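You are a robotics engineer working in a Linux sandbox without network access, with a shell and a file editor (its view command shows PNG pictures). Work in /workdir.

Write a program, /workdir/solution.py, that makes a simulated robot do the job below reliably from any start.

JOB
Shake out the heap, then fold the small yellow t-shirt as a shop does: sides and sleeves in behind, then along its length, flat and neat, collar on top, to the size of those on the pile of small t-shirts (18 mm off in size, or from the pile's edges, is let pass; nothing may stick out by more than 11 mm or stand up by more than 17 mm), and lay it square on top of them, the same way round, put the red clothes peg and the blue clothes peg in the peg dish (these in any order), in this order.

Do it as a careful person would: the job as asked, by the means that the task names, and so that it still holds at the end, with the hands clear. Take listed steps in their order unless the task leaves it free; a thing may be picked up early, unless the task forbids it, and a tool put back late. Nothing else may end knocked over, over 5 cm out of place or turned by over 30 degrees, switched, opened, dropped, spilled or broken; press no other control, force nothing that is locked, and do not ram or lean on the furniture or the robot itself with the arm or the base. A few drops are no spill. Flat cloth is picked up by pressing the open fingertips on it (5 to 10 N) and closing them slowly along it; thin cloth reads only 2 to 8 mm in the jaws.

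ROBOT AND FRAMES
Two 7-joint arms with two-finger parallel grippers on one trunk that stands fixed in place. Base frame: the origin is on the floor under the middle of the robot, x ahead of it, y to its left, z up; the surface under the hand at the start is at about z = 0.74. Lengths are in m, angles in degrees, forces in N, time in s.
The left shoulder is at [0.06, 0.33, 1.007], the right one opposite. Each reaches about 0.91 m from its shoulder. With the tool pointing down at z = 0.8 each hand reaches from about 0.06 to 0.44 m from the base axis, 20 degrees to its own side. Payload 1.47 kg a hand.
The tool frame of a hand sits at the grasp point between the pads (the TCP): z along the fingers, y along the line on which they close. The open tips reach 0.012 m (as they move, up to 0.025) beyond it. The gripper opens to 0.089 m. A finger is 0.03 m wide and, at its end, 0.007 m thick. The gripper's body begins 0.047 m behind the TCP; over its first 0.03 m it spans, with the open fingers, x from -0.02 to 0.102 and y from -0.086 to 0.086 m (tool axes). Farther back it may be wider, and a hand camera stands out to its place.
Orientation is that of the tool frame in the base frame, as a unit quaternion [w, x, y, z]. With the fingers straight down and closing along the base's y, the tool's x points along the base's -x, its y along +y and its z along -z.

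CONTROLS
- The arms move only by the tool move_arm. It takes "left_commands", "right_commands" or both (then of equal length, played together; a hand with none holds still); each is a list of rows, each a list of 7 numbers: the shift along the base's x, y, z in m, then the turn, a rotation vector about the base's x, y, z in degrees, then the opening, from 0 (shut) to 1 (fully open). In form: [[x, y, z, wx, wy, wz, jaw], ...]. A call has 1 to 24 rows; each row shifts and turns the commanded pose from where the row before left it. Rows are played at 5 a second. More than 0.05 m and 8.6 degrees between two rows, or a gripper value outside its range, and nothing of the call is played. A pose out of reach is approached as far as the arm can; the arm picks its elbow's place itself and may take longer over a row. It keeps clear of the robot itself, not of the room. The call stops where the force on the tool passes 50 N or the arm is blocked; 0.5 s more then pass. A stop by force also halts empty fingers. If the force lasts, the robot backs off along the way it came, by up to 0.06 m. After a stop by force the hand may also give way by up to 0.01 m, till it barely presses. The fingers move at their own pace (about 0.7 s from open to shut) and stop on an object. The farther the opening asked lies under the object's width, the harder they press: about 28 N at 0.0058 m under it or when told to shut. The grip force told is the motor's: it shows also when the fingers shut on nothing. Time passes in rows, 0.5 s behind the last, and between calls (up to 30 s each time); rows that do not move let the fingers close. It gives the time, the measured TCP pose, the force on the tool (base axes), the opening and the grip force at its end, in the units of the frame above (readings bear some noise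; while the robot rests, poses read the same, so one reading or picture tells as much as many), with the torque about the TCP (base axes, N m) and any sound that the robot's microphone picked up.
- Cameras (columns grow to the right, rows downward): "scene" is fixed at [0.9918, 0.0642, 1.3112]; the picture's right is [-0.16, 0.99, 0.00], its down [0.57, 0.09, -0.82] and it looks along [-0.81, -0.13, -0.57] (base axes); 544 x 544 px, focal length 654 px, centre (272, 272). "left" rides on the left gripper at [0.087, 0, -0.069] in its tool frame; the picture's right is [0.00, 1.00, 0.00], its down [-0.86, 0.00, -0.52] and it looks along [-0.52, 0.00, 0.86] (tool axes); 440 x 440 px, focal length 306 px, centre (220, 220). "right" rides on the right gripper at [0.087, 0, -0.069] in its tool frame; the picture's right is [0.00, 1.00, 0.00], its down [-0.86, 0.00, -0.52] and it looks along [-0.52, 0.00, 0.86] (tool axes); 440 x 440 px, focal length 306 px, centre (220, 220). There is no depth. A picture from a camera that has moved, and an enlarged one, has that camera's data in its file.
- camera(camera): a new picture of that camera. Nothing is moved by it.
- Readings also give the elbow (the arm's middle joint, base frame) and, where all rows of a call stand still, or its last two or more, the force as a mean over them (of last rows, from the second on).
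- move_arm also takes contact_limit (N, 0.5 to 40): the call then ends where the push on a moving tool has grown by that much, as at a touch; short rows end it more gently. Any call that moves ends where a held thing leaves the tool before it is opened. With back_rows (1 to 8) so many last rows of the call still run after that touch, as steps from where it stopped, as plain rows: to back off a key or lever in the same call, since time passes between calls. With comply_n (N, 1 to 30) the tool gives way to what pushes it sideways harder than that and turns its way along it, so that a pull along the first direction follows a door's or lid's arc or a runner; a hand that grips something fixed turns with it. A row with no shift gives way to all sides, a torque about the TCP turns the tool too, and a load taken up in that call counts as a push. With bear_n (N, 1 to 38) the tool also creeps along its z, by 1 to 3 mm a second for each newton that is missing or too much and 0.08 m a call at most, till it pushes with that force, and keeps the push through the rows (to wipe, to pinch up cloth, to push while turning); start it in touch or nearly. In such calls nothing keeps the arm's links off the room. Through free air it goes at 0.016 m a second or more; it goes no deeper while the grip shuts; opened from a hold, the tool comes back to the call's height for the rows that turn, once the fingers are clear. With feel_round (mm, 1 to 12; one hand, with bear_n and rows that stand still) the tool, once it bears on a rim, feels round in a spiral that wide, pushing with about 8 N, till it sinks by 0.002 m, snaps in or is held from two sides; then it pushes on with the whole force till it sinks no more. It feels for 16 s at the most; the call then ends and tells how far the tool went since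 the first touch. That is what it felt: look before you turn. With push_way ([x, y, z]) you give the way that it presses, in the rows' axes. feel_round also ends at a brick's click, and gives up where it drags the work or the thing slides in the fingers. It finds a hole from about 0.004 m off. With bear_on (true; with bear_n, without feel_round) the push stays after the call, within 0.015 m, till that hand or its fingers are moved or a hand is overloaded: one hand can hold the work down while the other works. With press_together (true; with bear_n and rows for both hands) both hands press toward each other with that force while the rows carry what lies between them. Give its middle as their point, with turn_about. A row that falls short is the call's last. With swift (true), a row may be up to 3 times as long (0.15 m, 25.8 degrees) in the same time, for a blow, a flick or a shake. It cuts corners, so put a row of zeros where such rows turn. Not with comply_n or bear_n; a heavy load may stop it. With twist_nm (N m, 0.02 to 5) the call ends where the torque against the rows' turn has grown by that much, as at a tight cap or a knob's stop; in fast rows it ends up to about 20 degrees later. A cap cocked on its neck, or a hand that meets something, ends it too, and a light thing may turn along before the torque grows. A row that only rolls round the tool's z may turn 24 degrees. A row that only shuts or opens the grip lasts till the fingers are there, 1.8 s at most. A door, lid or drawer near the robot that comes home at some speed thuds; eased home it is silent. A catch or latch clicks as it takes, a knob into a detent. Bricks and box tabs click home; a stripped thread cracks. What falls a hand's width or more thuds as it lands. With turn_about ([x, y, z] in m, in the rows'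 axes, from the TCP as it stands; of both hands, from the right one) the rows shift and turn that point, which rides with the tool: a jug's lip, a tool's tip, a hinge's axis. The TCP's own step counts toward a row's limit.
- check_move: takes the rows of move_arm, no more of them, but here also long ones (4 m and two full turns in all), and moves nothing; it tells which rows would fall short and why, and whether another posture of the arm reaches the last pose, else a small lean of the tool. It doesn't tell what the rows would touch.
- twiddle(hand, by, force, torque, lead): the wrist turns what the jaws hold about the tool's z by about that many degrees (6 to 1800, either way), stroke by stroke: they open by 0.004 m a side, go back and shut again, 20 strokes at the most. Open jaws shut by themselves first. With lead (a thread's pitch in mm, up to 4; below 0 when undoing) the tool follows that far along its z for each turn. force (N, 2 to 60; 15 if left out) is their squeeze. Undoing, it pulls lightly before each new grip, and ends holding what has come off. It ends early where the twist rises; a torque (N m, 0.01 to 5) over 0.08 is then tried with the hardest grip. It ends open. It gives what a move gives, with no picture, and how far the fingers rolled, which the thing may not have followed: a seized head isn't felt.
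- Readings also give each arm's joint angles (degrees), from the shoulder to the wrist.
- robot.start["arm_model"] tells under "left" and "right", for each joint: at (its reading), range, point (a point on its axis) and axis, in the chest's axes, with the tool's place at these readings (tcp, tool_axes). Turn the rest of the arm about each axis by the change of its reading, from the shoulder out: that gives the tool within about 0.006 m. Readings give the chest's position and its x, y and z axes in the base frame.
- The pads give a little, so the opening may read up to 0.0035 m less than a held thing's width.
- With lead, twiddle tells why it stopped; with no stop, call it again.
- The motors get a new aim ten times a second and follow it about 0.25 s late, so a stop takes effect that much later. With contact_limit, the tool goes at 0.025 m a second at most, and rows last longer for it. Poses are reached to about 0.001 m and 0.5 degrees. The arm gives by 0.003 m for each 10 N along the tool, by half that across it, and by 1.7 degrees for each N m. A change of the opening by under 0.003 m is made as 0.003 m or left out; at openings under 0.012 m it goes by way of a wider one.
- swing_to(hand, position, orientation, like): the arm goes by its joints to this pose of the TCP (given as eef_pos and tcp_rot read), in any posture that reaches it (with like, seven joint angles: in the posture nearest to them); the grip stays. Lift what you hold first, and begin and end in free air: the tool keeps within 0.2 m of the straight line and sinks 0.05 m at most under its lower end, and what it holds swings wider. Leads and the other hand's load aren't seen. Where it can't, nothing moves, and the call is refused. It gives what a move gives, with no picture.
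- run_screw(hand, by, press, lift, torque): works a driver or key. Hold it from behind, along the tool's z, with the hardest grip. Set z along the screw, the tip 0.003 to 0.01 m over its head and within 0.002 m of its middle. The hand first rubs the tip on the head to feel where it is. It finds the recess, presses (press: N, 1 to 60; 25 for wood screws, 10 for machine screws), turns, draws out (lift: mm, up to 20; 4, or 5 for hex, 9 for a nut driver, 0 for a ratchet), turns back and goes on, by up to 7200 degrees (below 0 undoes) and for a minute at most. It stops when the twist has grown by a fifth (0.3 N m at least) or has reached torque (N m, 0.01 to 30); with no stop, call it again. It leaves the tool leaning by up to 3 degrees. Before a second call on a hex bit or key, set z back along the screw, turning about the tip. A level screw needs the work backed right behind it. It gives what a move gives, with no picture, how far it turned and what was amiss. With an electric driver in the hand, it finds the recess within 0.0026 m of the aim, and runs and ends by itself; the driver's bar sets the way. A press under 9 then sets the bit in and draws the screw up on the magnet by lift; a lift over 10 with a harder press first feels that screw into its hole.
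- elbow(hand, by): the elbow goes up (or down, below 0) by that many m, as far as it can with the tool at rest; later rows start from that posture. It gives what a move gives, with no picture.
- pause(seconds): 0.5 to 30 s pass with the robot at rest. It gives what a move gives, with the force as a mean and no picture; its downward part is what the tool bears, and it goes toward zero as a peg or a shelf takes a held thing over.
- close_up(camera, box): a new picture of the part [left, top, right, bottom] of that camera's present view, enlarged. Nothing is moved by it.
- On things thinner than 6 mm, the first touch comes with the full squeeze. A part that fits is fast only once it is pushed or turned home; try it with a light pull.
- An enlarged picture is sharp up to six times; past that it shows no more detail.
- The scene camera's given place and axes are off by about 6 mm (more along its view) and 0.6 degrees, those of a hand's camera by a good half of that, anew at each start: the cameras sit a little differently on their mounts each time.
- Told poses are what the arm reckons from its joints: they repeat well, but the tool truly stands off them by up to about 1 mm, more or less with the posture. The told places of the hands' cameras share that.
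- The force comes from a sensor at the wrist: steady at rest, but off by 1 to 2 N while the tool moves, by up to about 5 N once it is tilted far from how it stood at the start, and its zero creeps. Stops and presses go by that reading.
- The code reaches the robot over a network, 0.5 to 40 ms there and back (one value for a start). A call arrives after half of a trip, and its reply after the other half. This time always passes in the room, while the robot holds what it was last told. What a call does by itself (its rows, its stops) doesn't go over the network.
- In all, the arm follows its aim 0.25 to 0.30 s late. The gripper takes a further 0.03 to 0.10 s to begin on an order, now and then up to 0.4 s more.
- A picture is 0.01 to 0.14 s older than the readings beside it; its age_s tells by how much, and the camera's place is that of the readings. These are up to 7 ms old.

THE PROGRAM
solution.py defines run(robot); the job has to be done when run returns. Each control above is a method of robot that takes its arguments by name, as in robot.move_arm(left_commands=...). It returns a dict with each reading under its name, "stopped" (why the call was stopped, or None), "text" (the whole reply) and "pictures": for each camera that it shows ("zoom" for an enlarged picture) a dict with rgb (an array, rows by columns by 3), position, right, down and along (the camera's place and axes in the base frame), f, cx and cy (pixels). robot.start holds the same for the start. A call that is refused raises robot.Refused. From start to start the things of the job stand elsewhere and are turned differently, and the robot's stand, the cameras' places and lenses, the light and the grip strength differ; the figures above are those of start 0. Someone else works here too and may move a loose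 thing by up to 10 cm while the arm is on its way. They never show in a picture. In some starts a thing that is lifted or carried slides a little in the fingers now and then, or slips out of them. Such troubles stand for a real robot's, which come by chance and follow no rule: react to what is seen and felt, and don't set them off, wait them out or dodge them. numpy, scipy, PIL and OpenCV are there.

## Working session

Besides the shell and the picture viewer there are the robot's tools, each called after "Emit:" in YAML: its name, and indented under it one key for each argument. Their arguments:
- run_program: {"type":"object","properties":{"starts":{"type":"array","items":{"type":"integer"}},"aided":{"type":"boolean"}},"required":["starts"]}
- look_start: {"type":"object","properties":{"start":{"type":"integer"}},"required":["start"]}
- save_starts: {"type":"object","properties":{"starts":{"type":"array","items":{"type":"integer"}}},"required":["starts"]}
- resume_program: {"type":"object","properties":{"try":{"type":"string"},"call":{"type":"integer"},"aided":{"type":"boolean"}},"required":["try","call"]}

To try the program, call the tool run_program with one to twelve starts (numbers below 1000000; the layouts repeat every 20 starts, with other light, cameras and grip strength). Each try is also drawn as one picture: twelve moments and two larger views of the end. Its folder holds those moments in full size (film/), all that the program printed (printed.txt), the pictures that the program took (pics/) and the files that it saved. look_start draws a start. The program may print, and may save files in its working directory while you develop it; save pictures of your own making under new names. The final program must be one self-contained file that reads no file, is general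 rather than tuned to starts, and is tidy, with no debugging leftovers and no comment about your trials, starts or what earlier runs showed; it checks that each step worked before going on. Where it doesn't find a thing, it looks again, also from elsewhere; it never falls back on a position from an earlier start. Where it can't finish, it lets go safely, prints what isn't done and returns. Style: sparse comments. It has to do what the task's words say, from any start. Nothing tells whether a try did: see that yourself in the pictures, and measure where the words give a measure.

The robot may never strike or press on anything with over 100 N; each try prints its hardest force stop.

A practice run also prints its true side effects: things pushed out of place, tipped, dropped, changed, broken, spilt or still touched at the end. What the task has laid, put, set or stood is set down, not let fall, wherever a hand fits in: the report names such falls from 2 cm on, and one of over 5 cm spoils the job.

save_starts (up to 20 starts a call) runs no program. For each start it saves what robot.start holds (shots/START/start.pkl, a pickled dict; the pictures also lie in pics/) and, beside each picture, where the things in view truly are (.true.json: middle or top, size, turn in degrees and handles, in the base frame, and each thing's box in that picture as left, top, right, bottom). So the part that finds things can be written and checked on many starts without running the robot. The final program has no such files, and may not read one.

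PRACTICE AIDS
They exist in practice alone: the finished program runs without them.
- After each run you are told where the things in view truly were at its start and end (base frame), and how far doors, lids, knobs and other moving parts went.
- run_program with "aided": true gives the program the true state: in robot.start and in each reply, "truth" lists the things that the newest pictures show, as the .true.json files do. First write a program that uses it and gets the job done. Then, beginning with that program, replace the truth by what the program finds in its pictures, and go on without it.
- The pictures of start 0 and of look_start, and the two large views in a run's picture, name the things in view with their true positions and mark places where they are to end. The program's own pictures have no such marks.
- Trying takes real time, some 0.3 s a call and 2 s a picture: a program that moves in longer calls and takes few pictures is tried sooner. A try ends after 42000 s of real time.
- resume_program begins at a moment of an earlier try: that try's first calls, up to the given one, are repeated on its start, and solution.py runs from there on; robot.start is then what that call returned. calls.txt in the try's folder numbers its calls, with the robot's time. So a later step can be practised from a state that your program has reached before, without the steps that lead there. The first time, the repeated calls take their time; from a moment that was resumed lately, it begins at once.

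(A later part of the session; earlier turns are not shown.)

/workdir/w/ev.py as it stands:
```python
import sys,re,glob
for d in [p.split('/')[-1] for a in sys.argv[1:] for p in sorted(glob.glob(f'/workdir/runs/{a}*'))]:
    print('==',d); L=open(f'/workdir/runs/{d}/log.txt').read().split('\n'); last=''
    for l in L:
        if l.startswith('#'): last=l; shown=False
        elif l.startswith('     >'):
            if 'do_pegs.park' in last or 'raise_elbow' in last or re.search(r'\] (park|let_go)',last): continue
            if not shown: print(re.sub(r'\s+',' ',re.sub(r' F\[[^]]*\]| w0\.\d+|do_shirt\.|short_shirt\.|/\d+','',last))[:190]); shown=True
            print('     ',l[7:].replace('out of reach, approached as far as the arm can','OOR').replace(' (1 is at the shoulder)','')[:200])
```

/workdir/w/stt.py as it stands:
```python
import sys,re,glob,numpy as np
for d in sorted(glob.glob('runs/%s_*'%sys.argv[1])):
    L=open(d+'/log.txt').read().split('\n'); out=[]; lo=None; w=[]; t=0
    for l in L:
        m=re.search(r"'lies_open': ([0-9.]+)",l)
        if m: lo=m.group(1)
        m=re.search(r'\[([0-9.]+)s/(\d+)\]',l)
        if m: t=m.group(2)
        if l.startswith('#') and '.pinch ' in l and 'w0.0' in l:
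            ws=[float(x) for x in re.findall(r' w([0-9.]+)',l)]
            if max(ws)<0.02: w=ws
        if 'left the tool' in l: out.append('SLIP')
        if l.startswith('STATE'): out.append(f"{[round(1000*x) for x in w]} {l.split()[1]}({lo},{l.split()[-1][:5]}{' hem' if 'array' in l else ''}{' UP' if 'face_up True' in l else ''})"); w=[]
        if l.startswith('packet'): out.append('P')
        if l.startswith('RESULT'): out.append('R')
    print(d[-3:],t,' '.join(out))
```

Emit:
run_program:
  starts: [801,805,806,809,810,811,812,814,815,816,817,819]
  aided: true

```text
start 801: the program ran to its end; ended at 187 s after 107 calls; force stops 0; side effects: none; picture: runs/027_start801/film.png
truly, at the start (base frame, m): small yellow t-shirt middle [0.543, -0.314, 0.776], its own corners (two of the hem, then the upper outer ends) [[0.626, -0.323, 0.742], [0.534, -0.34, 0.742], [0.525, -0.213, 0.741], [0.6, -0.388, 0.741]], the middle of its top edge [0.447, -0.251, 0.742], 17% lying open; red clothes peg middle [0.386, 0.056, 0.745], turned -100.0 degrees; peg dish top [0.534, 0.08, 0.744], turned 175.0 degrees; blue clothes peg middle [0.436, 0.038, 0.745], turned -97.0 degrees; peg dish middle [0.534, 0.08, 0.754], turned 175.0 degrees; small linen hamper middle [0.748, 0.118, 0.785], turned -59.0 degrees
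truly, at the end (base frame, m): small yellow t-shirt middle [0.502, -0.298, 0.744], its own corners (two of the hem, then the upper outer ends) [[0.291, -0.497, 0.735], [0.281, -0.156, 0.709], [0.582, -0.03, 0.754], [0.65, -0.538, 0.756]], the middle of its top edge [0.509, -0.298, 0.746], 72% lying open; red clothes peg middle [0.386, 0.056, 0.745], turned -100.0 degrees; peg dish top [0.545, 0.086, 0.744], turned 176.0 degrees; blue clothes peg middle [0.436, 0.038, 0.745], turned -97.0 degrees; peg dish middle [0.545, 0.086, 0.754], turned 176.0 degrees; small linen hamper middle [0.749, 0.117, 0.785], turned -59.0 degrees
Not done: flatten took too long

start 805: the program ran to its end; ended at 313 s after 170 calls; force stops 0; side effects: none; picture: runs/027_start805/film.png
truly, at the start (base frame, m): small yellow t-shirt middle [0.643, -0.314, 0.776], its own corners (two of the hem, then the upper outer ends) [[0.726, -0.323, 0.742], [0.634, -0.34, 0.742], [0.625, -0.213, 0.741], [0.7, -0.388, 0.741]], the middle of its top edge [0.547, -0.251, 0.742], 17% lying open; red clothes peg middle [0.467, 0.004, 0.745], turned -74.0 degrees; peg dish top [0.692, 0.014, 0.744], turned 162.0 degrees; blue clothes peg middle [0.521, 0.035, 0.745], turned -94.0 degrees; peg dish middle [0.692, 0.014, 0.754], turned 162.0 degrees
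truly, at the end (base frame, m): small yellow t-shirt middle [0.594, -0.156, 0.761], its own corners (two of the hem, then the upper outer ends) [[0.505, -0.079, 0.76], [0.557, -0.007, 0.742], [0.642, -0.21, 0.805], [0.578, -0.175, 0.75]], the middle of its top edge [0.522, -0.254, 0.748], 25% lying open; red clothes peg middle [0.467, 0.004, 0.745], turned -74.0 degrees; peg dish top [0.692, 0.014, 0.744], turned 162.0 degrees; blue clothes peg middle [0.521, 0.035, 0.745], turned -94.0 degrees; peg dish middle [0.692, 0.014, 0.754], turned 162.0 degrees; small linen hamper middle [0.905, 0.065, 0.785], turned -113.0 degrees
truly, parts that move: catalogue drawer l slides from 0 (shut) to 264 (open) mm: 0 at the start, 0 to 0 on the way, 0 at the end; catalogue drawer k slides from 0 (shut) to 264 (open) mm: 0 at the start, 0 to 0 on the way, 0 at the end; catalogue drawer p slides from 0 (shut) to 264 (open) mm: 0 at the start, 0 to 0 on the way, 0 at the end; catalogue drawer o slides from 0 (shut) to 264 (open) mm: 0 at the start, 0 to 0 on the way, 0 at the end
Done.

start 806: the program ran to its end; ended at 303 s after 165 calls; force stops 0; side effects: none; picture: runs/027_start806/film.png
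truly, at the start (base frame, m): small yellow t-shirt middle [0.643, -0.314, 0.776], its own corners (two of the hem, then the upper outer ends) [[0.726, -0.323, 0.742], [0.634, -0.34, 0.742], [0.625, -0.213, 0.741], [0.7, -0.388, 0.741]], the middle of its top edge [0.547, -0.251, 0.742], 17% lying open; red clothes peg middle [0.481, 0.015, 0.745], turned -107.0 degrees; peg dish top [0.636, 0.06, 0.744], turned -107.0 degrees; blue clothes peg middle [0.537, 0.058, 0.745], turned -78.0 degrees; peg dish middle [0.636, 0.06, 0.754], turned -107.0 degrees
truly, at the end (base frame, m): small yellow t-shirt middle [0.644, -0.663, 0.793], its own corners (two of the hem, then the upper outer ends) [[0.753, -0.64, 0.792], [0.746, -0.695, 0.794], [0.659, -0.708, 0.799], [0.684, -0.583, 0.793]], the middle of its top edge [0.758, -0.656, 0.798], 26% lying open; red clothes peg middle [0.481, 0.015, 0.745], turned -107.0 degrees; peg dish top [0.636, 0.06, 0.744], turned -107.0 degrees; blue clothes peg middle [0.537, 0.058, 0.745], turned -78.0 degrees; peg dish middle [0.636, 0.06, 0.754], turned -107.0 degrees; small linen hamper middle [0.838, 0.057, 0.785], turned -88.0 degrees; red patch lead middle [0.756, -0.85, 0.743]
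Done.

start 809: the program ran to its end; ended at 141 s after 78 calls; force stops 0; side effects: none; picture: runs/027_start809/film.png
truly, at the start (base frame, m): small yellow t-shirt middle [0.637, -0.296, 0.776], its own corners (two of the hem, then the upper outer ends) [[0.554, -0.287, 0.742], [0.645, -0.27, 0.742], [0.655, -0.398, 0.741], [0.58, -0.223, 0.741]], the middle of its top edge [0.733, -0.36, 0.742], 17% lying open; red clothes peg middle [0.481, 0.034, 0.745], turned -93.0 degrees; peg dish top [0.643, 0.001, 0.744], turned -5.0 degrees; blue clothes peg middle [0.536, 0.026, 0.745], turned -95.0 degrees; peg dish middle [0.643, 0.001, 0.754], turned -5.0 degrees
truly, at the end (base frame, m): small yellow t-shirt middle [0.687, -0.252, 0.744], its own corners (two of the hem, then the upper outer ends) [[0.433, -0.424, 0.742], [0.441, -0.066, 0.742], [0.797, -0.018, 0.747], [0.812, -0.507, 0.744]], the middle of its top edge [0.897, -0.263, 0.742], 95% lying open; red clothes peg middle [0.481, 0.034, 0.745], turned -93.0 degrees; peg dish top [0.643, 0.001, 0.744], turned -5.0 degrees; blue clothes peg middle [0.536, 0.026, 0.745], turned -95.0 degrees; peg dish middle [0.643, 0.001, 0.754], turned -5.0 degrees; small linen hamper middle [0.891, 0.096, 0.785], turned -99.0 degrees
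Not done: size

start 810: the program ran to its end; ended at 344 s after 205 calls; force stops 0; side effects: none; picture: runs/027_start810/film.png
truly, at the start (base frame, m): small yellow t-shirt middle [0.543, -0.214, 0.776], its own corners (two of the hem, then the upper outer ends) [[0.626, -0.223, 0.742], [0.534, -0.24, 0.742], [0.525, -0.113, 0.741], [0.6, -0.288, 0.741]], the middle of its top edge [0.447, -0.151, 0.742], 17% lying open; red clothes peg middle [0.36, 0.113, 0.745], turned -95.0 degrees; peg dish top [0.534, 0.117, 0.744], turned -103.0 degrees; blue clothes peg middle [0.426, 0.128, 0.745], turned -95.0 degrees; peg dish middle [0.534, 0.117, 0.754], turned -103.0 degrees
truly, at the end (base frame, m): small yellow t-shirt middle [0.503, -0.56, 0.794], its own corners (two of the hem, then the upper outer ends) [[0.53, -0.588, 0.785], [0.61, -0.565, 0.791], [0.541, -0.604, 0.804], [0.456, -0.444, 0.741]], the middle of its top edge [0.633, -0.551, 0.781], 29% lying open; red clothes peg middle [0.36, 0.113, 0.745], turned -95.0 degrees; peg dish top [0.534, 0.117, 0.744], turned -103.0 degrees; blue clothes peg middle [0.426, 0.128, 0.745], turned -95.0 degrees; small folded green t-shirt middle [0.504, -0.549, 0.771], turned -79.0 degrees; small folded blue t-shirt middle [0.505, -0.547, 0.75], turned -80.0 degrees; peg dish middle [0.534, 0.117, 0.754], turned -103.0 degrees; small linen hamper middle [0.762, 0.213, 0.785], turned -115.0 degrees; red patch lead middle [0.656, -0.75, 0.743]
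Done.

start 811: the program ran to its end; ended at 432 s after 231 calls; force stops 0; side effects: none; picture: runs/027_start811/film.png
truly, at the start (base frame, m): small yellow t-shirt middle [0.643, -0.314, 0.776], its own corners (two of the hem, then the upper outer ends) [[0.726, -0.323, 0.742], [0.634, -0.34, 0.742], [0.625, -0.213, 0.741], [0.7, -0.388, 0.741]], the middle of its top edge [0.547, -0.251, 0.742], 17% lying open; red clothes peg middle [0.464, 0.012, 0.745], turned -99.0 degrees; peg dish top [0.628, 0.033, 0.744], turned -127.0 degrees; blue clothes peg middle [0.519, 0.031, 0.745], turned -71.0 degrees; peg dish middle [0.628, 0.033, 0.754], turned -127.0 degrees
truly, at the end (base frame, m): small yellow t-shirt middle [0.572, -0.658, 0.794], its own corners (two of the hem, then the upper outer ends) [[0.619, -0.628, 0.802], [0.699, -0.731, 0.814], [0.551, -0.59, 0.759], [0.624, -0.618, 0.791]], the middle of its top edge [0.583, -0.576, 0.777], 24% lying open; red clothes peg middle [0.44, 0.007, 0.745], turned -68.0 degrees; peg dish top [0.628, 0.033, 0.744], turned -127.0 degrees; blue clothes peg middle [0.519, 0.031, 0.745], turned -71.0 degrees; small folded green t-shirt middle [0.595, -0.692, 0.771], turned -71.0 degrees; peg dish middle [0.628, 0.033, 0.754], turned -127.0 degrees; small linen hamper middle [0.868, 0.094, 0.785], turned -72.0 degrees; catalogue drawer l middle [0.646, 0.637, 1.011], slid to 0.0 (shut 0.0, open 0.264); red patch lead middle [0.756, -0.85, 0.743]; catalogue drawer k middle [0.469, 0.637, 1.011], slid to 0.0 (shut 0.0, open 0.264)
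truly, parts that move: catalogue drawer l slides from 0 (shut) to 264 (open) mm: 0 at the start, 0 to 0 on the way, 0 at the end; catalogue drawer k slides from 0 (shut) to 264 (open) mm: 0 at the start, 0 to 0 on the way, 0 at the end; catalogue drawer p slides from 0 (shut) to 264 (open) mm: 0 at the start, 0 to 0 on the way, 0 at the end; catalogue drawer o slides from 0 (shut) to 264 (open) mm: 0 at the start, 0 to 0 on the way, 0 at the end
Done.

start 812: the program ran to its end; ended at 170 s after 95 calls; force stops 0; side effects: none; picture: runs/027_start812/film.png
truly, at the start (base frame, m): small yellow t-shirt middle [0.637, -0.246, 0.776], its own corners (two of the hem, then the upper outer ends) [[0.554, -0.237, 0.742], [0.645, -0.22, 0.742], [0.655, -0.348, 0.741], [0.58, -0.173, 0.741]], the middle of its top edge [0.733, -0.31, 0.742], 17% lying open; red clothes peg middle [0.48, 0.102, 0.745], turned -91.0 degrees; peg dish top [0.632, 0.053, 0.744], turned -71.0 degrees; blue clothes peg middle [0.53, 0.105, 0.745], turned -90.0 degrees; peg dish middle [0.632, 0.053, 0.754], turned -71.0 degrees
truly, at the end (base frame, m): small yellow t-shirt middle [0.625, -0.215, 0.76], its own corners (two of the hem, then the upper outer ends) [[0.712, -0.341, 0.742], [0.642, -0.199, 0.741], [0.483, -0.11, 0.741], [0.778, -0.387, 0.743]], the middle of its top edge [0.666, -0.157, 0.742], 31% lying open; red clothes peg middle [0.48, 0.102, 0.745], turned -91.0 degrees; peg dish top [0.632, 0.053, 0.744], turned -71.0 degrees; blue clothes peg middle [0.53, 0.105, 0.745], turned -90.0 degrees; peg dish middle [0.632, 0.053, 0.754], turned -71.0 degrees; small linen hamper middle [0.841, 0.097, 0.785], turned -104.0 degrees
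truly, parts that move: catalogue drawer l slides from 0 (shut) to 264 (open) mm: 0 at the start, 0 to 0 on the way, 0 at the end; catalogue drawer k slides from 0 (shut) to 264 (open) mm: 0 at the start, 0 to 0 on the way, 0 at the end
Not done: flatten took too long

start 814: the program ran to its end; ended at 166 s after 95 calls; force stops 0; side effects: none; picture: runs/027_start814/film.png
truly, at the start (base frame, m): small yellow t-shirt middle [0.493, -0.214, 0.776], its own corners (two of the hem, then the upper outer ends) [[0.576, -0.223, 0.742], [0.484, -0.24, 0.742], [0.475, -0.113, 0.741], [0.55, -0.288, 0.741]], the middle of its top edge [0.397, -0.151, 0.742], 17% lying open; red clothes peg middle [0.326, 0.117, 0.745], turned -76.0 degrees; peg dish top [0.461, 0.207, 0.744], turned 91.0 degrees; blue clothes peg middle [0.373, 0.154, 0.745], turned -88.0 degrees; peg dish middle [0.461, 0.207, 0.754], turned 91.0 degrees
truly, at the end (base frame, m): small yellow t-shirt middle [0.562, -0.213, 0.746], its own corners (two of the hem, then the upper outer ends) [[0.404, -0.397, 0.741], [0.319, -0.067, 0.743], [0.647, 0.058, 0.75], [0.7, -0.46, 0.746]], the middle of its top edge [0.569, -0.21, 0.747], 71% lying open; red clothes peg middle [0.326, 0.117, 0.745], turned -76.0 degrees; peg dish top [0.461, 0.207, 0.744], turned 91.0 degrees; blue clothes peg middle [0.373, 0.154, 0.745], turned -88.0 degrees; peg dish middle [0.461, 0.207, 0.754], turned 91.0 degrees; small linen hamper middle [0.745, 0.188, 0.785], turned -117.0 degrees
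Not done: flatten took too long

start 815: the program ran to its end; ended at 316 s after 176 calls; force stops 0; side effects: none; picture: runs/027_start815/film.png
truly, at the start (base frame, m): small yellow t-shirt middle [0.593, -0.314, 0.776], its own corners (two of the hem, then the upper outer ends) [[0.676, -0.323, 0.742], [0.584, -0.34, 0.742], [0.575, -0.213, 0.741], [0.65, -0.388, 0.741]], the middle of its top edge [0.497, -0.251, 0.742], 17% lying open; red clothes peg middle [0.427, 0.028, 0.745], turned -80.0 degrees; peg dish top [0.575, 0.093, 0.744], turned -153.0 degrees; blue clothes peg middle [0.481, 0.015, 0.745], turned -92.0 degrees; peg dish middle [0.575, 0.093, 0.754], turned -153.0 degrees; small linen hamper middle [0.766, 0.088, 0.785], turned -89.0 degrees
truly, at the end (base frame, m): small yellow t-shirt middle [0.611, -0.7, 0.792], its own corners (two of the hem, then the upper outer ends) [[0.701, -0.669, 0.79], [0.7, -0.714, 0.79], [0.679, -0.715, 0.793], [0.636, -0.691, 0.79]], the middle of its top edge [0.735, -0.681, 0.785], 29% lying open; red clothes peg middle [0.427, 0.028, 0.745], turned -80.0 degrees; peg dish top [0.575, 0.093, 0.744], turned -153.0 degrees; blue clothes peg middle [0.481, 0.015, 0.745], turned -92.0 degrees; peg dish middle [0.575, 0.093, 0.754], turned -153.0 degrees; small linen hamper middle [0.766, 0.089, 0.785], turned -89.0 degrees; red patch lead middle [0.705, -0.845, 0.743]; white patch lead middle [0.706, -0.91, 0.743]; red patch plug middle [0.817, -0.833, 0.747], turned -93.0 degrees
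truly, parts that move: catalogue drawer l slides from 0 (shut) to 264 (open) mm: 0 at the start, 0 to 0 on the way, 0 at the end; catalogue drawer p slides from 0 (shut) to 264 (open) mm: 0 at the start, 0 to 0 on the way, 0 at the end
Done.

start 816: the program ran to its end; ended at 183 s after 105 calls; force stops 0; side effects: none; picture: runs/027_start816/film.png
truly, at the start (base frame, m): small yellow t-shirt middle [0.637, -0.296, 0.776], its own corners (two of the hem, then the upper outer ends) [[0.554, -0.287, 0.742], [0.645, -0.27, 0.742], [0.655, -0.398, 0.741], [0.58, -0.223, 0.741]], the middle of its top edge [0.733, -0.36, 0.742], 17% lying open; red clothes peg middle [0.485, 0.01, 0.745], turned -85.0 degrees; peg dish top [0.631, 0.036, 0.744], turned -64.0 degrees; blue clothes peg middle [0.522, 0.041, 0.745], turned -90.0 degrees; peg dish middle [0.631, 0.036, 0.754], turned -64.0 degrees
truly, at the end (base frame, m): small yellow t-shirt middle [0.612, -0.284, 0.749], its own corners (two of the hem, then the upper outer ends) [[0.61, -0.208, 0.748], [0.671, -0.098, 0.77], [0.397, -0.177, 0.751], [0.747, -0.483, 0.746]], the middle of its top edge [0.477, -0.431, 0.751], 60% lying open; red clothes peg middle [0.485, 0.01, 0.745], turned -85.0 degrees; peg dish top [0.631, 0.036, 0.744], turned -64.0 degrees; blue clothes peg middle [0.522, 0.041, 0.745], turned -90.0 degrees; peg dish middle [0.631, 0.036, 0.754], turned -64.0 degrees; small linen hamper middle [0.859, 0.067, 0.785], turned -94.0 degrees
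Not done: flatten took too long

start 817: the program ran to its end; ended at 198 s after 117 calls; force stops 0; side effects: none; picture: runs/027_start817/film.png
truly, at the start (base frame, m): small yellow t-shirt middle [0.437, -0.196, 0.776], its own corners (two of the hem, then the upper outer ends) [[0.354, -0.187, 0.742], [0.445, -0.17, 0.742], [0.455, -0.298, 0.741], [0.38, -0.123, 0.741]], the middle of its top edge [0.533, -0.26, 0.742], 17% lying open; red clothes peg middle [0.286, 0.111, 0.745], turned -90.0 degrees; peg dish top [0.486, 0.14, 0.744], turned -115.0 degrees; blue clothes peg middle [0.32, 0.121, 0.745], turned -93.0 degrees; peg dish middle [0.486, 0.14, 0.754], turned -115.0 degrees; small linen hamper middle [0.701, 0.149, 0.785], turned -71.0 degrees
truly, at the end (base frame, m): small yellow t-shirt middle [0.571, -0.276, 0.753], its own corners (two of the hem, then the upper outer ends) [[0.63, -0.277, 0.757], [0.616, 0.006, 0.767], [0.403, -0.277, 0.75], [0.462, -0.457, 0.762]], the middle of its top edge [0.634, -0.44, 0.747], 39% lying open; red clothes peg middle [0.286, 0.111, 0.745], turned -90.0 degrees; peg dish top [0.486, 0.14, 0.744], turned -115.0 degrees; blue clothes peg middle [0.32, 0.121, 0.745], turned -93.0 degrees; small linen hamper middle [0.701, 0.149, 0.785], turned -71.0 degrees; peg dish middle [0.486, 0.14, 0.754], turned -115.0 degrees
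Not done: flatten took too long

start 819: the program ran to its end; ended at 381 s after 209 calls; force stops 0; side effects: none; picture: runs/027_start819/film.png
truly, at the start (base frame, m): small yellow t-shirt middle [0.487, -0.246, 0.776], its own corners (two of the hem, then the upper outer ends) [[0.404, -0.237, 0.742], [0.495, -0.22, 0.742], [0.505, -0.348, 0.741], [0.43, -0.173, 0.741]], the middle of its top edge [0.583, -0.31, 0.742], 17% lying open; red clothes peg middle [0.308, 0.094, 0.745], turned -56.0 degrees; peg dish top [0.501, 0.051, 0.744], turned -75.0 degrees; blue clothes peg middle [0.39, 0.061, 0.745], turned -95.0 degrees; peg dish middle [0.501, 0.051, 0.754], turned -75.0 degrees
truly, at the end (base frame, m): small yellow t-shirt middle [0.455, -0.633, 0.793], its own corners (two of the hem, then the upper outer ends) [[0.543, -0.597, 0.793], [0.562, -0.629, 0.792], [0.481, -0.66, 0.8], [0.49, -0.552, 0.797]], the middle of its top edge [0.573, -0.611, 0.789], 26% lying open; red clothes peg middle [0.308, 0.094, 0.745], turned -56.0 degrees; peg dish top [0.501, 0.051, 0.744], turned -75.0 degrees; blue clothes peg middle [0.39, 0.061, 0.745], turned -95.0 degrees; small folded green t-shirt middle [0.46, -0.626, 0.771], turned -77.0 degrees; small linen hamper middle [0.726, 0.11, 0.785], turned -118.0 degrees; peg dish middle [0.501, 0.051, 0.754], turned -75.0 degrees; red patch lead middle [0.606, -0.8, 0.743]
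Done.
```

```bash
cd /workdir; python3 w/stt.py 027; for d in runs/027_start*; do echo $d $(grep -E "lift\.(gather|carry)" $d/log.txt | grep -oE "w0\.[0-9]+" | tail -8 | paste -sd' ') $(grep -E "behind|WORST" $d/log.txt | paste -sd' '); done; python3 w/ev.py 027 | head -60
```

```text
801 5376 [] heap(0.17,0.031) [6] line(0.36,0.066) [4, 4] spread(0.29,0.055) [2, 4] again(0.33,0.061) [4] line(0.39,0.073) [3, 4] spread(0.69,0.129) [3, 4] again(0.72,0.133 hem)
805 6762 [] heap(0.17,0.031) [5] line(0.33,0.061) [5, 3] spread(0.7,0.133) [4, 4] again(0.75,0.143 hem) [4, 4] laid(0.87,0.170 hem) P P P P P P
806 6746 [] heap(0.17,0.031) [6] line(0.43,0.081) [5, 4] spread(0.72,0.137 hem) [3, 4] laid(0.93,0.177 hem) P P P P P R P R P P P P
809 3152 [] heap(0.17,0.032) [5] line(0.26,0.051) [4, 4] spread(0.74,0.143 hem) [4, 4] laid(0.93,0.179 hem)
810 7395 [] heap(0.17,0.033) [6] line(0.31,0.06) [4, 4] spread(0.67,0.133) [4, 3] again(0.72,0.146 hem) SLIP [2, 0] again(0.73,0.145 hem) [4, 2] laid(0.88,0.177 hem) P P P P P R P R P R P R P R P P P P
811 9196 [] heap(0.17,0.032) [6] line(0.34,0.064) [4, 4] spread(0.3,0.058) [4] line(0.41,0.080) [4, 4] spread(0.77,0.148 hem) [4, 4] laid(0.87,0.173 hem) P P P P P P R P R P R P P P P P P P
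812 4554 [] heap(0.17,0.033) [4] line(0.24,0.047) [4, 3] spread(0.64,0.121 hem) [6, 4] laid(0.63,0.122 hem) [4, 4] again(0.59,0.107 hem) [4, 4] laid(0.76,0.146 hem) [3] line(0.31,0.057)
814 4395 [] heap(0.17,0.031) [6] line(0.34,0.080) [0, 4] line(0.34,0.063) [7, 5] spread(0.33,0.061) [3, 4] again(0.48,0.089) [5] line(0.34,0.063) [4, 3] spread(0.71,0.146)
815 7431 [] heap(0.17,0.030) [6] line(0.3,0.055) [4, 4] spread(0.58,0.106) [4, 4] again(0.72,0.131 hem) [3, 4] laid(0.91,0.168 hem) P P P P P R P R P P P P
816 4454 [] heap(0.17,0.031) [2] line(0.25,0.046) [4, 3] spread(0.44,0.081) [3, 3] again(0.78,0.144) [2] line(0.34,0.063) [4, 4] spread(0.56,0.102) [4, 4] again(0.6,0.112)
817 5067 [] heap(0.17,0.031) [5] line(0.38,0.073) [4, 2] spread(0.6,0.114) [2, 4] again(0.68,0.134 hem) [4, 0] again(0.68,0.134 hem) SLIP [4, 2] line(0.2,0.038) [4, 3] spread(0.49,0.093) [4, 4] again(0.39,0.074)
819 7878 [] heap(0.17,0.031) [6] line(0.4,0.076) [4, 3] spread(0.62,0.118) [4, 4] again(0.72,0.136 hem) [3, 3] laid(0.87,0.168 hem) [6, 3] again(0.78,0.150 hem) [4, 3] laid(0.92,0.176 hem) P P P P P R P R P R P P P P
runs/027_start801
runs/027_start805 w0.0084 w0.0065 w0.0021 w0.0047 w0.0021 w0.0047 w0.0021 w0.0047 behind 0.004 WORST inf
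runs/027_start806 w0.008 w0.009 w0.0067 w0.0077 w0.0067 w0.0077 w0.0067 w0.0077 behind 0.0 WORST 0.0082
runs/027_start809
runs/027_start810 w0.0084 w0.0096 w0.002 w0.0068 w0.002 w0.0068 w0.002 w0.0068 behind 0.0 WORST 0.0149
runs/027_start811 w0.0101 w0.0091 w0.0076 w0.0061 w0.0072 w0.0055 w0.0072 w0.0055 behind 0.0006 WORST inf
runs/027_start812
runs/027_start814
runs/027_start815 w0.008 w0.0108 w0.0071 w0.0064 w0.0071 w0.0064 w0.0071 w0.0064 behind 0.0 WORST 0.0104
runs/027_start816
runs/027_start817
runs/027_start819 w0.008 w0.0095 w0.004 w0.0073 w0.0035 w0.0073 w0.0035 w0.0073 behind 0.0 WORST 0.0062
== 027_start801
== 027_start805
#77 [140.3s] dev_shirt.fold_side.pinch.travel l:[ 0.433 -0.359 0.857] J[ 64 49 -4 80 -31 12 43] r:[ 0.795 -0.441 0.839] J[ 4 59 -26 56 27 58 -20]
      left hand OOR: row 7 (row 7: the arm would meet the other arm; short by 0.035 m and 3.0 degrees)
#78 [141.1s] dev_shirt.fold_side.pinch.travel l:[ 0.433 -0.359 0.857] J[ 64 49 -4 80 -31 12 43]
      left hand OOR: row 1 (row 1: the arm would meet the other arm; short by 0.036 m and 1.0 degrees)
#96 [177.1s] dev_shirt.fold_length.gather l:[ 0.466 -0.161 0.77 ] T[ 0.09 -0.04 0.01] J[ 34 41 18 98 -20 32 -29] r:[ 0.452 -0.311 0.768] T[-0.09 -0.02 -0.01] J[ 28 8 -24 150 27 18 71]
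      stopped in row 6 (right hand): the force on the tool changed by as much as was asked; the commanded pose now lies on the row's line, as far along as the tool got
== 027_start806
#79 [149.2s] dev_shirt.fold_length.gather l:[ 0.473 -0.158 0.769] T[-0.01 0.06 -0.02] J[ 36 42 15 96 -11 34 -42] r:[ 0.45 -0.306 0.768] T[-0.03 -0.04 -0.01] J[ 28 8 -23 149 24 20 78]
      stopped in row 5 (right hand): the force on the tool changed by as much as was asked; the commanded pose now lies on the row's line, as far along as the tool got
== 027_start809
== 027_start810
#62 [99.8s] dev_shirt.<lambda>.spread.pinch l:[ 0.345 -0.039 0.794] J[ 49 15 3 130 -1 35 -41] r:[ 0.319 -0.381 0.795] J[ 23 -24 -41 169 -29 34 104]
      stopped in row 10 (right hand): the held thing left the tool; the commanded pose is now the measured one
#88 [147.9s] dev_shirt.fold_side.pinch.travel l:[ 0.398 -0.358 0.857] J[ 86 50 -26 86 -4 10 36] r:[ 0.794 -0.383 0.837] J[ 3 58 -16 55 17 60 -17]
      left hand OOR: row 7 (row 7: the arm would meet the other arm; short by 0.037 m and 3.0 degrees)
#89 [148.6s] dev_shirt.fold_side.pinch.travel l:[ 0.399 -0.357 0.858] J[ 86 50 -26 86 -4 10 36]
      left hand OOR: row 1 (row 1: the arm would meet the other arm; short by 0.035 m and 1.0 degrees)
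#101 [172.7s] dev_shirt.fold_length.gather l:[ 0.362 -0.165 0.769] T[-0.06 -0.05 -0.02] J[ 82 34 -24 112 24 28 -42] r:[ 0.377 -0.314 0.769] T[ 0.07 -0.05 0.01] J[ 19 -4 -17 163 16 17 70]
      stopped in row 4 (right hand): the force on the tool changed by as much as was asked; the commanded pose now lies on the row's line, as far along as the tool got
== 027_start811
== 027_start812
== 027_start814
== 027_start815
#91 [161.2s] dev_shirt.fold_length.gather l:[ 0.42 -0.182 0.77 ] T[ 0.09 -0.05 0.01] J[ 34 41 23 100 -23 33 -28] r:[ 0.396 -0.329 0.768] T[-0.04 -0.06 -0.02] J[ 0 -1 0 160 17 18 81]
      stopped in row 4 (right hand): the force on the tool changed by as much as was asked; the commanded pose now lies on the row's line, as far along as the tool got
== 027_start816
== 027_start817
#71 [121.8s] dev_shirt.<lambda>.spread.both.carry.carry l:[ 0.612 -0.102 1.156] J[ 28 18 14 80 -14 44 -54] r:[ 0.621 -0.427 1.167] J[ 22 5 -35 86 6 71 87]
      stopped in row 7 (right hand): the held thing left the tool; the commanded pose is now the measured one
== 027_start819
#114 [206.6s] dev_shirt.fold_length.gather l:[ 0.377 -0.177 0.768] T[ 0.01 -0.06 0. ] J[ 35 38 24 106 -21 32 -25] r:[ 0.357 -0.325 0.767] T[-0.05 -0.11 -0.03] J[ 2 -7 -1 167 18 17 79]
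      stopped in row 4 (right hand): the force on the tool changed by as much as was asked; the commanded pose now lies on the row's line, as far along as the tool got
```

```bash
cd /workdir; cat w/fin.py w/seq.py w/stt.py w/lg.py w/raw.py; grep -E "^(side|strip|flat|packet|RESULT|  back|SLIDE|PATTED|WORST|  behind)" runs/027_start809/log.txt
```

```text
import sys; sys.path.insert(0,'/workdir/w')
from rv import *
# tiles: packet before lifting, first view on the pile, last view before restoring
run=sys.argv[1]; size=int(sys.argv[3]); W=0.34; cols=[]
for s in sys.argv[2].split(','):
    d=f'/workdir/runs/{run}_start{s}'; L=open(d+'/log.txt').read().split('\n')
    tags={int(m[1]):m[2] for m in (re.match(r'#(\d+) look \w+ (\S+)',l) for l in L) if m}
    ls=[(f,n,t,tags[n]) for f,n,cam,t,_ in looks(d) if t]
    a=[l for l in ls if re.search(r'stack\.packet',l[3])]; b=[l for l in ls if 'misfit' in l[3]]; col=[]
    for f,n,t,tag in eval(sys.argv[4]) if len(sys.argv)>4 else (a[-1],b[0],b[-1]):
        c=t['centre']; im=ortho(load(f),c[0]-W/2,c[0]+W/2,c[1]-W/2,c[1]+W/2,W/size,c[2])[:size,:size].copy()
        for nm,q in zip(['H1','H2','S1','S2','N'],t['own_corners']+[t['neck']]):
            uv=(int((c[1]+W/2-q[1])/W*size),int((c[0]+W/2-q[0])/W*size)); cv2.circle(im,uv,2,(255,0,255),-1); cv2.putText(im,nm,(uv[0]+3,uv[1]),0,0.35,(255,0,255),1)
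        cv2.putText(im,f"{s} #{n} top {t['top_z']}",(4,14),0,0.5,(0,0,255),1); col.append(im)
    cols.append(np.vstack(col))
save('/workdir/w/a.png',np.hstack(cols))
import sys; sys.path.insert(0,'/workdir/w')
from rv import *
run=sys.argv[1]; rows=[]; W=0.56; size=int(sys.argv[3])
for s in sys.argv[2].split(','):
    d=f'/workdir/runs/{run}_start{s}'; L=open(d+'/log.txt').read().split('\n')
    tags={int(m[1]):m[2] for m in (re.match(r'#(\d+) look \w+ (\S+)',l) for l in L) if m}
    ls=[l for l in looks(d) if l[3]]; k=next((k for k,l in enumerate(ls) if 'fold_side' in tags[l[1]]),len(ls)); row=[]
    for f,n,cam,t,_ in ls[k-2:k]+[l for l in ls if 'fold_side' in tags[l[1]]][:3]:
        c=ls[k-1][3]['centre']; im=ortho(load(f),c[0]-W/2-0.02,c[0]+W/2-0.02,c[1]-W/2,c[1]+W/2,W/size,0.745)[:size,:size].copy()
        for nm,q in zip(['H1','H2','S1','S2','N'],t['own_corners']+[t['neck']]):
            uv=(int((c[1]+W/2-q[1])/W*size),int((c[0]+W/2-0.02-q[0])/W*size)); cv2.circle(im,uv,2,(255,0,255),-1); cv2.putText(im,nm,(uv[0]+3,uv[1]),0,0.35,(255,0,255),1)
        cv2.putText(im,f"{s} #{n} top {t['top_z']} {t['lies_open']}",(4,14),0,0.45,(0,0,255),1); row.append(im)
    rows.append(row)
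n=max(map(len,rows)); z=np.zeros((size,size,3),'u1')
save('/workdir/w/a.png',np.vstack([np.hstack(r+[z]*(n-len(r))) for r in rows]))
import sys,re,glob,numpy as np
for d in sorted(glob.glob('runs/%s_*'%sys.argv[1])):
    L=open(d+'/log.txt').read().split('\n'); out=[]; lo=None; w=[]; t=0
    for l in L:
        m=re.search(r"'lies_open': ([0-9.]+)",l)
        if m: lo=m.group(1)
        m=re.search(r'\[([0-9.]+)s/(\d+)\]',l)
        if m: t=m.group(2)
        if l.startswith('#') and '.pinch ' in l and 'w0.0' in l:
            ws=[float(x) for x in re.findall(r' w([0-9.]+)',l)]
            if max(ws)<0.02: w=ws
        if 'left the tool' in l: out.append('SLIP')
        if l.startswith('STATE'): out.append(f"{[round(1000*x) for x in w]} {l.split()[1]}({lo},{l.split()[-1][:5]}{' hem' if 'array' in l else ''}{' UP' if 'face_up True' in l else ''})"); w=[]
        if l.startswith('packet'): out.append('P')
        if l.startswith('RESULT'): out.append('R')
    print(d[-3:],t,' '.join(out))
import sys,re
d=sys.argv[1]; a,b=(int(sys.argv[2]),int(sys.argv[3])) if len(sys.argv)>3 else (0,9999); n=0
for l in open(f'/workdir/runs/{d}/log.txt'):
    m=re.match(r'#(\d+)',l)
    if m: n=int(m[1])
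    if not a<=n<=b or ' look ' in l or 'truth {' in l: continue
    l=re.sub(r'fake_release\.|slide\.(?=slide)|survey\.(?=survey)','',l.rstrip()); l=re.sub(r'\s+',' ',l); l=l.replace('[ ','[').replace(' ]',']')
    if len(sys.argv)<5: l=re.sub(r' F\[[^]]*\]| w0\.\d+','',l)
    print(l[:250])
import sys; sys.path.insert(0,'/workdir/w')
from rv import *
run=sys.argv[1]; pat=sys.argv[3]; size=int(sys.argv[4]); n=int(sys.argv[5]); tiles=[]
for s in sys.argv[2].split(','):
    d=f'/workdir/runs/{run}_start{s}'; L=open(d+'/log.txt').read().split('\n')
    tags={int(m[1]):m[2] for m in (re.match(r'#(\d+) look \w+ (\S+)',l) for l in L) if m}
    for f,k,cam,t,_ in looks(d):
        if re.search(pat,tags[k]):
            im=cv2.resize(load(f)['rgb'],(size,size),interpolation=cv2.INTER_AREA); cv2.putText(im,f"{s} #{k}",(4,14),0,0.5,(0,0,255),1); tiles.append(im)
tiles+=[tiles[0]*0]*(-len(tiles)%n)
save('/workdir/w/a.png',np.vstack([np.hstack(tiles[i:i+n]) for i in range(0,len(tiles),n)]))
flat [ 0.45  -0.275] -15.0667 area 0.1433 len 0.4171 half 0.1767 askew -0.125 sleeves 0.195
flat [ 0.429 -0.238] -1.9533 area 0.1797 len 0.4765 half 0.1823 askew 0.0074 sleeves 0.2205
side 1 [ 0.429 -0.238] -1.9533 excess 0.0792 0.1066
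side 1 [ 0.429 -0.238] -1.9736 excess 0.0799 0.1228
side 1 [ 0.429 -0.236] -1.8791 excess 0.0796 0.1325
side 1 [ 0.429 -0.235] -1.2502 excess 0.0802 0.1352
```

```bash
cd /workdir; for r in 025 027; do for d in runs/${r}_start*; do echo $d $(grep -E "^survey" $d/log.txt | cut -d']' -f2-) '|' $(grep -E "^gap" $d/log.txt | sed -E 's/gap ([0-9.]+) .*travel ([0-9.]+) (True|False) (.*)/\1,\2,\4/; s/ +/ /g' | paste -sd';'); done; done; python3 w/stt.py 025; python3 w/lg.py 027_start809 48 80 F | cut -c1-220
```

```text
runs/025_start700 0.254 [ 0.385 -0.23 ] 12.0 | 0.522,0.4,[ 0. -0.02];0.314,0.43,[0. 0.]
runs/025_start702 0.206 [ 0.385 -0.27 ] -3.0 | 0.522,0.4,[ 0. -0.06];0.3153,0.39,[0. 0.]
runs/025_start703 0.358 [ 0.39 -0.26] 0.0 | 0.522,0.4,[0.03 0. ];0.522,0.4,[0.03 0.04];0.356,0.42,[0. 0.]
runs/025_start704 0.356 [ 0.388 -0.24 ] 0.0 | 0.5056,0.4,[0.03 0. ];0.522,0.4,[ 0.03 -0.04];0.345,0.43,[0. 0.]
runs/025_start705 0.406 [ 0.447 -0.24 ] -3.0 | 0.522,0.4,[ 0. -0.08];0.4943,0.4,[ 0. -0.08];0.3488,0.35,[0. 0.]
runs/025_start707 0.258 [ 0.385 -0.26 ] 0.0 | 0.522,0.4,[ 0. -0.02];0.522,0.4,[ 0.03 -0.02];0.3268,0.42,[0. 0.]
runs/025_start708 0.254 [ 0.385 -0.26 ] -3.0 | 0.4861,0.4,[-0.03 -0.04];0.347,0.4,[0. 0.]
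runs/025_start710 0.302 [ 0.385 -0.24 ] 6.0 | 0.474,0.4,[0. 0.];0.522,0.4,[0. 0.];0.3516,0.43,[0. 0.]
runs/025_start712 0.408 [ 0.44 -0.24] 0.0 | 0.522,0.4,[ 0.03 -0.08];0.5052,0.4,[-0.03 0.04];0.3439,0.38,[0. 0.]
runs/025_start713 0.2 [ 0.385 -0.27 ] -6.0 | 0.5016,0.4,[-0.03 -0.06];0.3351,0.37,[0. 0.]
runs/025_start716 0.408 [ 0.44 -0.25] 0.0 | 0.522,0.4,[-0.03 -0.02];0.4897,0.4,[-0.03 -0.04];0.3476,0.38,[0. 0.]
runs/025_start718 0.3 [ 0.385 -0.27 ] 0.0 | 0.3326,0.4,[0. 0.];0.3615,0.4,[0. 0.];0.4887,0.4,[-0.03 -0.04]
runs/027_start801 0.308 [ 0.385 -0.26 ] -3.0 | 0.522,0.4,[ 0.03 -0.04];0.522,0.4,[-0.06 0. ];0.522,0.4,[ 0.03 -0.04];0.522,0.4,[-0.06 -0.02]
runs/027_start805 0.406 [ 0.438 -0.28 ] 0.0 | 0.522,0.4,[ 0. -0.06];0.522,0.4,[ 0. -0.08];0.2983,0.35,[0. 0.]
runs/027_start806 0.404 [ 0.436 -0.26 ] 0.0 | 0.522,0.4,[ 0. -0.1];0.3602,0.37,[0. 0.]
runs/027_start809 0.402 [ 0.443 -0.24 ] -3.0 | 0.4632,0.4,[ 0.03 -0.02];0.3501,0.36,[0. 0.]
runs/027_start810 0.294 [ 0.385 -0.24 ] 6.0 | 0.522,0.4,[0. 0.];0.522,0.4,[ 0. -0.04];0.3616,0.43,[0. 0.]
runs/027_start811 0.404 [ 0.436 -0.24 ] 0.0 | 0.522,0.4,[-0.03 -0.06];0.522,0.4,[-0.03 -0.06];0.3472,0.38,[0. 0.]
runs/027_start812 0.404 [ 0.436 -0.24 ] 0.0 | 0.3314,0.4,[0. 0.];0.2513,0.36,[0. 0.];0.423,0.4,[-0.06 0. ];0.3518,0.39,[0. 0.]
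runs/027_start814 0.254 [ 0.385 -0.23 ] 6.0 | 0.4882,0.4,[ 0. -0.02];0.522,0.4,[ 0. -0.04];0.522,0.4,[ 0. -0.04]
runs/027_start815 0.356 [ 0.388 -0.29 ] 0.0 | 0.4581,0.4,[-0.03 -0.02];0.5025,0.4,[0. 0.];0.3484,0.4,[0. 0.]
runs/027_start816 0.408 [ 0.44 -0.26] 0.0 | 0.3463,0.4,[ 0. -0.02];0.3861,0.4,[-0.03 -0.02];0.4989,0.4,[-0.06 -0.02];0.4781,0.4,[-0.06 -0.02]
runs/027_start817 0.202 [ 0.385 -0.23 ] -3.0 | 0.522,0.4,[ 0. -0.08];0.522,0.4,[-0.03 -0.14];0.3138,0.42,[0. 0.];0.4092,0.4,[ 0. -0.02];0.4692,0.4,[-0.03 -0.04]
runs/027_start819 0.254 [ 0.385 -0.26 ] -3.0 | 0.522,0.4,[-0.03 -0.02];0.522,0.4,[-0.03 -0.06];0.3367,0.4,[0. 0.];0.4498,0.4,[ 0. -0.02];0.3434,0.4,[0. 0.]
700 6901 [] heap(0.17,0.031) [5] line(0.39,0.072) [4, 5] spread(0.73,0.137 hem) [4, 4] laid(0.9,0.17 hem) P P P P P R P R P P P P
702 7060 [] heap(0.17,0.032) [6] line(0.4,0.077) [5, 4] spread(0.69,0.133 hem) [4, 4] laid(0.88,0.168 hem) P P P P P R P R P P P
703 8106 [] heap(0.17,0.031) [7] line(0.37,0.069) [5, 3] spread(0.65,0.123) [5, 4] again(0.69,0.131 hem) [4, 4] laid(0.9,0.173 hem) P P P P P P R P R P P P P
704 7773 [] heap(0.17,0.031) [7] line(0.32,0.060) [4, 4] spread(0.7,0.130) [5, 3] again(0.71,0.132 hem) [4, 4] laid(0.91,0.174 hem) P P P P P R P R P P P P
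705 8080 [] heap(0.17,0.031) [6] line(0.38,0.071) [4, 4] spread(0.63,0.117) [2, 4] again(0.67,0.126 hem) [3, 4] laid(0.87,0.166 hem) P P P P P R P R P R P P P P
707 7693 [] heap(0.17,0.031) [6] line(0.4,0.077) [4, 4] spread(0.62,0.116) [4, 4] again(0.75,0.142 hem) [4, 4] laid(0.91,0.174 hem) P P P P P P R P R P P P P
708 6981 [] heap(0.17,0.032) [5] line(0.29,0.054) [4, 2] spread(0.65,0.124 hem) [3, 4] laid(0.93,0.178 hem) P P P P P R P R P R P P P P
710 8169 [] heap(0.17,0.031) [5] line(0.33,0.060) [4, 4] spread(0.62,0.117) [4, 4] again(0.77,0.145 hem) [4, 4] laid(0.89,0.171 hem) P P P P P R P R P R P P P
712 8029 [] heap(0.17,0.032) [5] line(0.34,0.065) [4, 4] spread(0.61,0.116) [4, 4] again(0.71,0.140 hem) [4, 4] laid(0.92,0.175 hem) P P P P P R P R P P P P
713 7792 [] heap(0.17,0.032) [6] line(0.3,0.057) [3, 2] spread(0.65,0.123 hem) [3, 4] laid(0.91,0.176 hem) P P P P P R P R P R P P P P P P
716 8266 [] heap(0.17,0.032) [6] line(0.41,0.077) [4, 3] spread(0.68,0.129) [4, 4] again(0.73,0.142 hem) [3, 4] laid(0.92,0.175 hem) P P P P P P R P R P P P P
718 4992 [] heap(0.17,0.031) [4] line(0.26,0.046) [7, 3] spread(0.53,0.097) [4, 2] again(0.54,0.100) [6] line(0.3,0.054) [4, 4] spread(0.71,0.131 hem)
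#48 [84.2s/2172] dev_shirt.<lambda>.spread.both.carry.carry l:[0.612 -0.073 1.239] F[0.6 -0.3 -0.1] w0.0036 J[29 20 10 61 -4 62 -55] r:[0.599 -0.415 1.244] F[0. 0. -0.4] w0.0036 J[21 13 -39 61 10 94 78]
#49 [85.0s/2193] dev_shirt.<lambda>.spread.both.carry.carry l:[0.612 -0.066 1.241] F[0.6 -1. -0.2] w0.0036 J[29 20 10 62 -4 63 -56] r:[0.6 -0.422 1.243] F[-0.3 1.1 -0.2] w0.0036 J[21 13 -39 61 10 93 78]
gap 0.3501 1.025 travel 0.36 True [0. 0.]
#50 [87.1s/2258] dev_shirt.<lambda>.spread.shake l:[0.612 -0.066 1.24] F[0.2 -0.8 -0.4] w0.0036 J[28 20 10 62 -5 63 -55] r:[0.599 -0.423 1.244] F[-0.5 1.1 0.2] w0.0036 J[20 13 -39 62 10 93 78]
#51 [90.6s/2364] dev_shirt.<lambda>.spread.both.carry.carry l:[0.465 -0.066 0.776] F[0.7 -0.6 0.] w0.0031 J[39 33 6 105 -6 43 -45] r:[0.446 -0.416 0.775] F[-0.1 1. -0.3] w0.0036 J[27 10 -38 144 13 28 71]
#52 [92.2s/2409] dev_shirt.<lambda>.spread.release l:[0.464 -0.065 0.845] F[0.1 0.6 -0.6] w0.0264 J[38 26 8 103 -5 52 -45] r:[0.447 -0.416 0.845] F[0. -0.1 -0.3] w0.0264 J[28 -4 -41 142 -4 41 83]
#53 [94.7s/2421] dev_shirt.home.park.travel l:[0.56 0.199 1.044] F[-0.1 0.2 -0.6] w0.0888 J[25 8 -12 95 2 77 13] r:[0.48 -0.27 1.26] F[0. 0.1 0.2] w0.0888 J[50 -33 -23 107 -28 74 28]
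flat [0.429 -0.238] -1.9533 area 0.1797 len 0.4765 half 0.1823 askew 0.0074 sleeves 0.2205
STATE laid hem [array([0.444, -0.056]), array([0.426, -0.42])] flat True face_up False area 0.1797
side 1 [0.429 -0.238] -1.9533 excess 0.0792 0.1066
 stand left [0.459 -0.068] 0.0 0 0
 stand right [0.84 -0.052] 0.0 0 0
#55 [97.8s/2431] dev_shirt.fold_side.pinch.travel l:[0.443 -0.063 0.838] F[0.8 0. 0.1] w0.0403 J[44 16 5 128 -96 25 123] r:[0.828 -0.054 0.841] F[0. -0.1 0.3] w0.0401 J[31 63 -20 56 21 31 -3]
#56 [99.3s/2463] dev_shirt.fold_side.pinch l:[0.443 -0.064 0.768] F[0.8 -0.4 0.6] w0.0403 J[47 26 3 124 -110 26 138] r:[0.828 -0.055 0.77] F[-0.1 0.2 3.1] w0.0401 J[30 70 -18 54 22 26 -4]
#57 [102.6s/2561] dev_shirt.fold_side.pinch l:[0.442 -0.065 0.782] F[0.8 0.1 -0.3] w0.0 J[47 24 3 125 -107 26 135] r:[0.827 -0.055 0.782] F[-0.2 0. 0.4] w0.0029 J[30 69 -17 55 22 27 -4]
#58 [103.4s/2582] dev_shirt.fold_side.pinch l:[0.442 -0.065 0.775] F[0.7 -0.3 -0.2] w0.0 J[47 25 3 125 -108 26 137] r:[0.827 -0.056 0.776] F[-0.2 0. 0.2] w0.0029 J[29 69 -17 54 22 26 -4]
#59 [105.3s/2615] dev_shirt.fold_side.pinch.release l:[0.442 -0.065 0.845] F[1. -0.1 0.] w0.0269 J[46 15 3 128 -94 24 120] r:[0.827 -0.055 0.846] F[0.2 0.1 -0.2] w0.0269 J[30 62 -18 57 20 32 -3]
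#60 [107.8s/2625] dev_shirt.fold_side.home.park.travel l:[0.56 0.2 1.044] F[0.1 0. -0.3] w0.0888 J[22 7 -8 95 1 77 14] r:[0.48 -0.271 1.26] F[0.1 0.1 0.3] w0.0883 J[48 -32 -22 108 -26 73 27]
side 1 [0.429 -0.238] -1.9736 excess 0.0799 0.1228
 stand left [0.455 -0.07] 0.0 0 0
 stand right [0.806 -0.032] 0.0 0 0
#62 [110.8s/2636] dev_shirt.fold_side.pinch.travel l:[0.44 -0.065 0.838] F[1. -0.1 -0.2] w0.0396 J[46 16 4 128 -96 24 123] r:[0.796 -0.033 0.839] F[-0.2 0.1 0.3] w0.0403 J[32 62 -19 53 17 43 3]
#63 [113.1s/2696] dev_shirt.fold_side.pinch l:[0.438 -0.065 0.768] F[0.9 0.1 0.2] w0.0396 J[46 26 4 125 -109 27 138] r:[0.796 -0.034 0.771] F[-0.2 -0.7 4.1] w0.0403 J[32 68 -18 53 17 37 3]
#64 [116.5s/2830] dev_shirt.fold_side.pinch l:[0.438 -0.065 0.781] F[0.7 0. 0.] w0.0 J[46 24 4 126 -108 26 135] r:[0.796 -0.035 0.783] F[0. 0. 0.2] w0.0036 J[31 67 -17 53 17 38 3]
#65 [117.2s/2858] dev_shirt.fold_side.pinch l:[0.438 -0.066 0.775] F[0.8 0. -0.4] w0.0 J[46 25 5 125 -108 27 136] r:[0.796 -0.035 0.776] F[-0.2 -0.1 0.4] w0.0036 J[31 68 -17 53 17 38 3]
#66 [119.6s/2901] dev_shirt.fold_side.pinch.release l:[0.438 -0.066 0.846] F[0.8 -0.2 0.3] w0.0269 J[45 14 5 129 -94 25 120] r:[0.796 -0.036 0.845] F[0.1 0. 0.2] w0.0269 J[34 59 -20 60 19 37 1]
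#67 [122.9s/2910] dev_shirt.fold_side.home.park.travel l:[0.56 0.2 1.043] F[0.2 -0.1 -0.2] w0.0883 J[22 8 -8 95 1 77 14] r:[0.479 -0.269 1.261] F[0. -0.1 0.2] w0.0888 J[50 -33 -23 107 -27 74 28]
side 1 [0.429 -0.236] -1.8791 excess 0.0796 0.1325
 stand left [0.455 -0.065] 0.0 0 0
 stand right [0.816 -0.02] 0.007 0 0
#69 [125.7s/2921] dev_shirt.fold_side.pinch.travel l:[0.439 -0.062 0.838] F[0.7 0.2 0.] w0.0396 J[44 15 6 129 -96 25 123] r:[0.801 -0.029 0.839] F[0.1 0. 0.1] w0.0396 J[34 61 -20 58 19 36 1]
#70 [127.1s/2944] dev_shirt.fold_side.pinch l:[0.438 -0.061 0.767] F[0.9 0. 1.1] w0.0396 J[44 26 6 126 -110 28 138] r:[0.801 -0.027 0.771] F[-0.1 -0.1 3.3] w0.0396 J[33 68 -18 56 19 30 1]
#71 [129.8s/3051] dev_shirt.fold_side.pinch l:[0.438 -0.06 0.781] F[1. 0.1 0.2] w0.0 J[44 24 6 126 -108 27 135] r:[0.801 -0.029 0.783] F[0. -0.1 0.5] w0.0036 J[33 66 -18 58 19 31 0]
#72 [130.6s/3079] dev_shirt.fold_side.pinch l:[0.439 -0.061 0.776] F[0.7 0.1 0.1] w0.0 J[44 25 7 126 -109 28 136] r:[0.801 -0.028 0.778] F[-0.1 0.1 0.3] w0.0036 J[33 67 -18 57 19 30 0]
#73 [132.9s/3124] dev_shirt.fold_side.pinch.release l:[0.438 -0.061 0.846] F[0.8 -0.1 0.1] w0.0269 J[42 14 7 129 -95 25 121] r:[0.8 -0.028 0.846] F[0.4 0.2 0.] w0.0264 J[34 60 -21 59 20 36 0]
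#74 [136.1s/3134] dev_shirt.fold_side.home.park.travel l:[0.56 0.2 1.044] F[0.2 0.1 0.2] w0.0888 J[20 8 -6 95 1 78 14] r:[0.48 -0.271 1.261] F[0.1 0.3 0.3] w0.0888 J[52 -33 -24 107 -28 74 28]
side 1 [0.429 -0.235] -1.2502 excess 0.0802 0.1352
#76 [138.0s/3141] let_go.release l:[0.56 0.201 1.114] F[0.2 0.2 -0.3] w0.0269 J[20 9 -6 81 1 90 14]
#77 [139.7s/3146] let_go.release r:[0.48 -0.27 1.331] F[0.1 0.1 0.5] w0.0269 J[52 -25 -24 89 -24 84 23]
#78 [141.4s/3152] let_go.travel l:[0.56 0.2 1.044] F[0.1 0.2 0.] w0.0888 J[20 7 -6 96 1 77 14] r:[0.48 -0.27 1.26] F[0. 0.3 0.6] w0.0888 J[51 -33 -24 108 -28 74 28]
```

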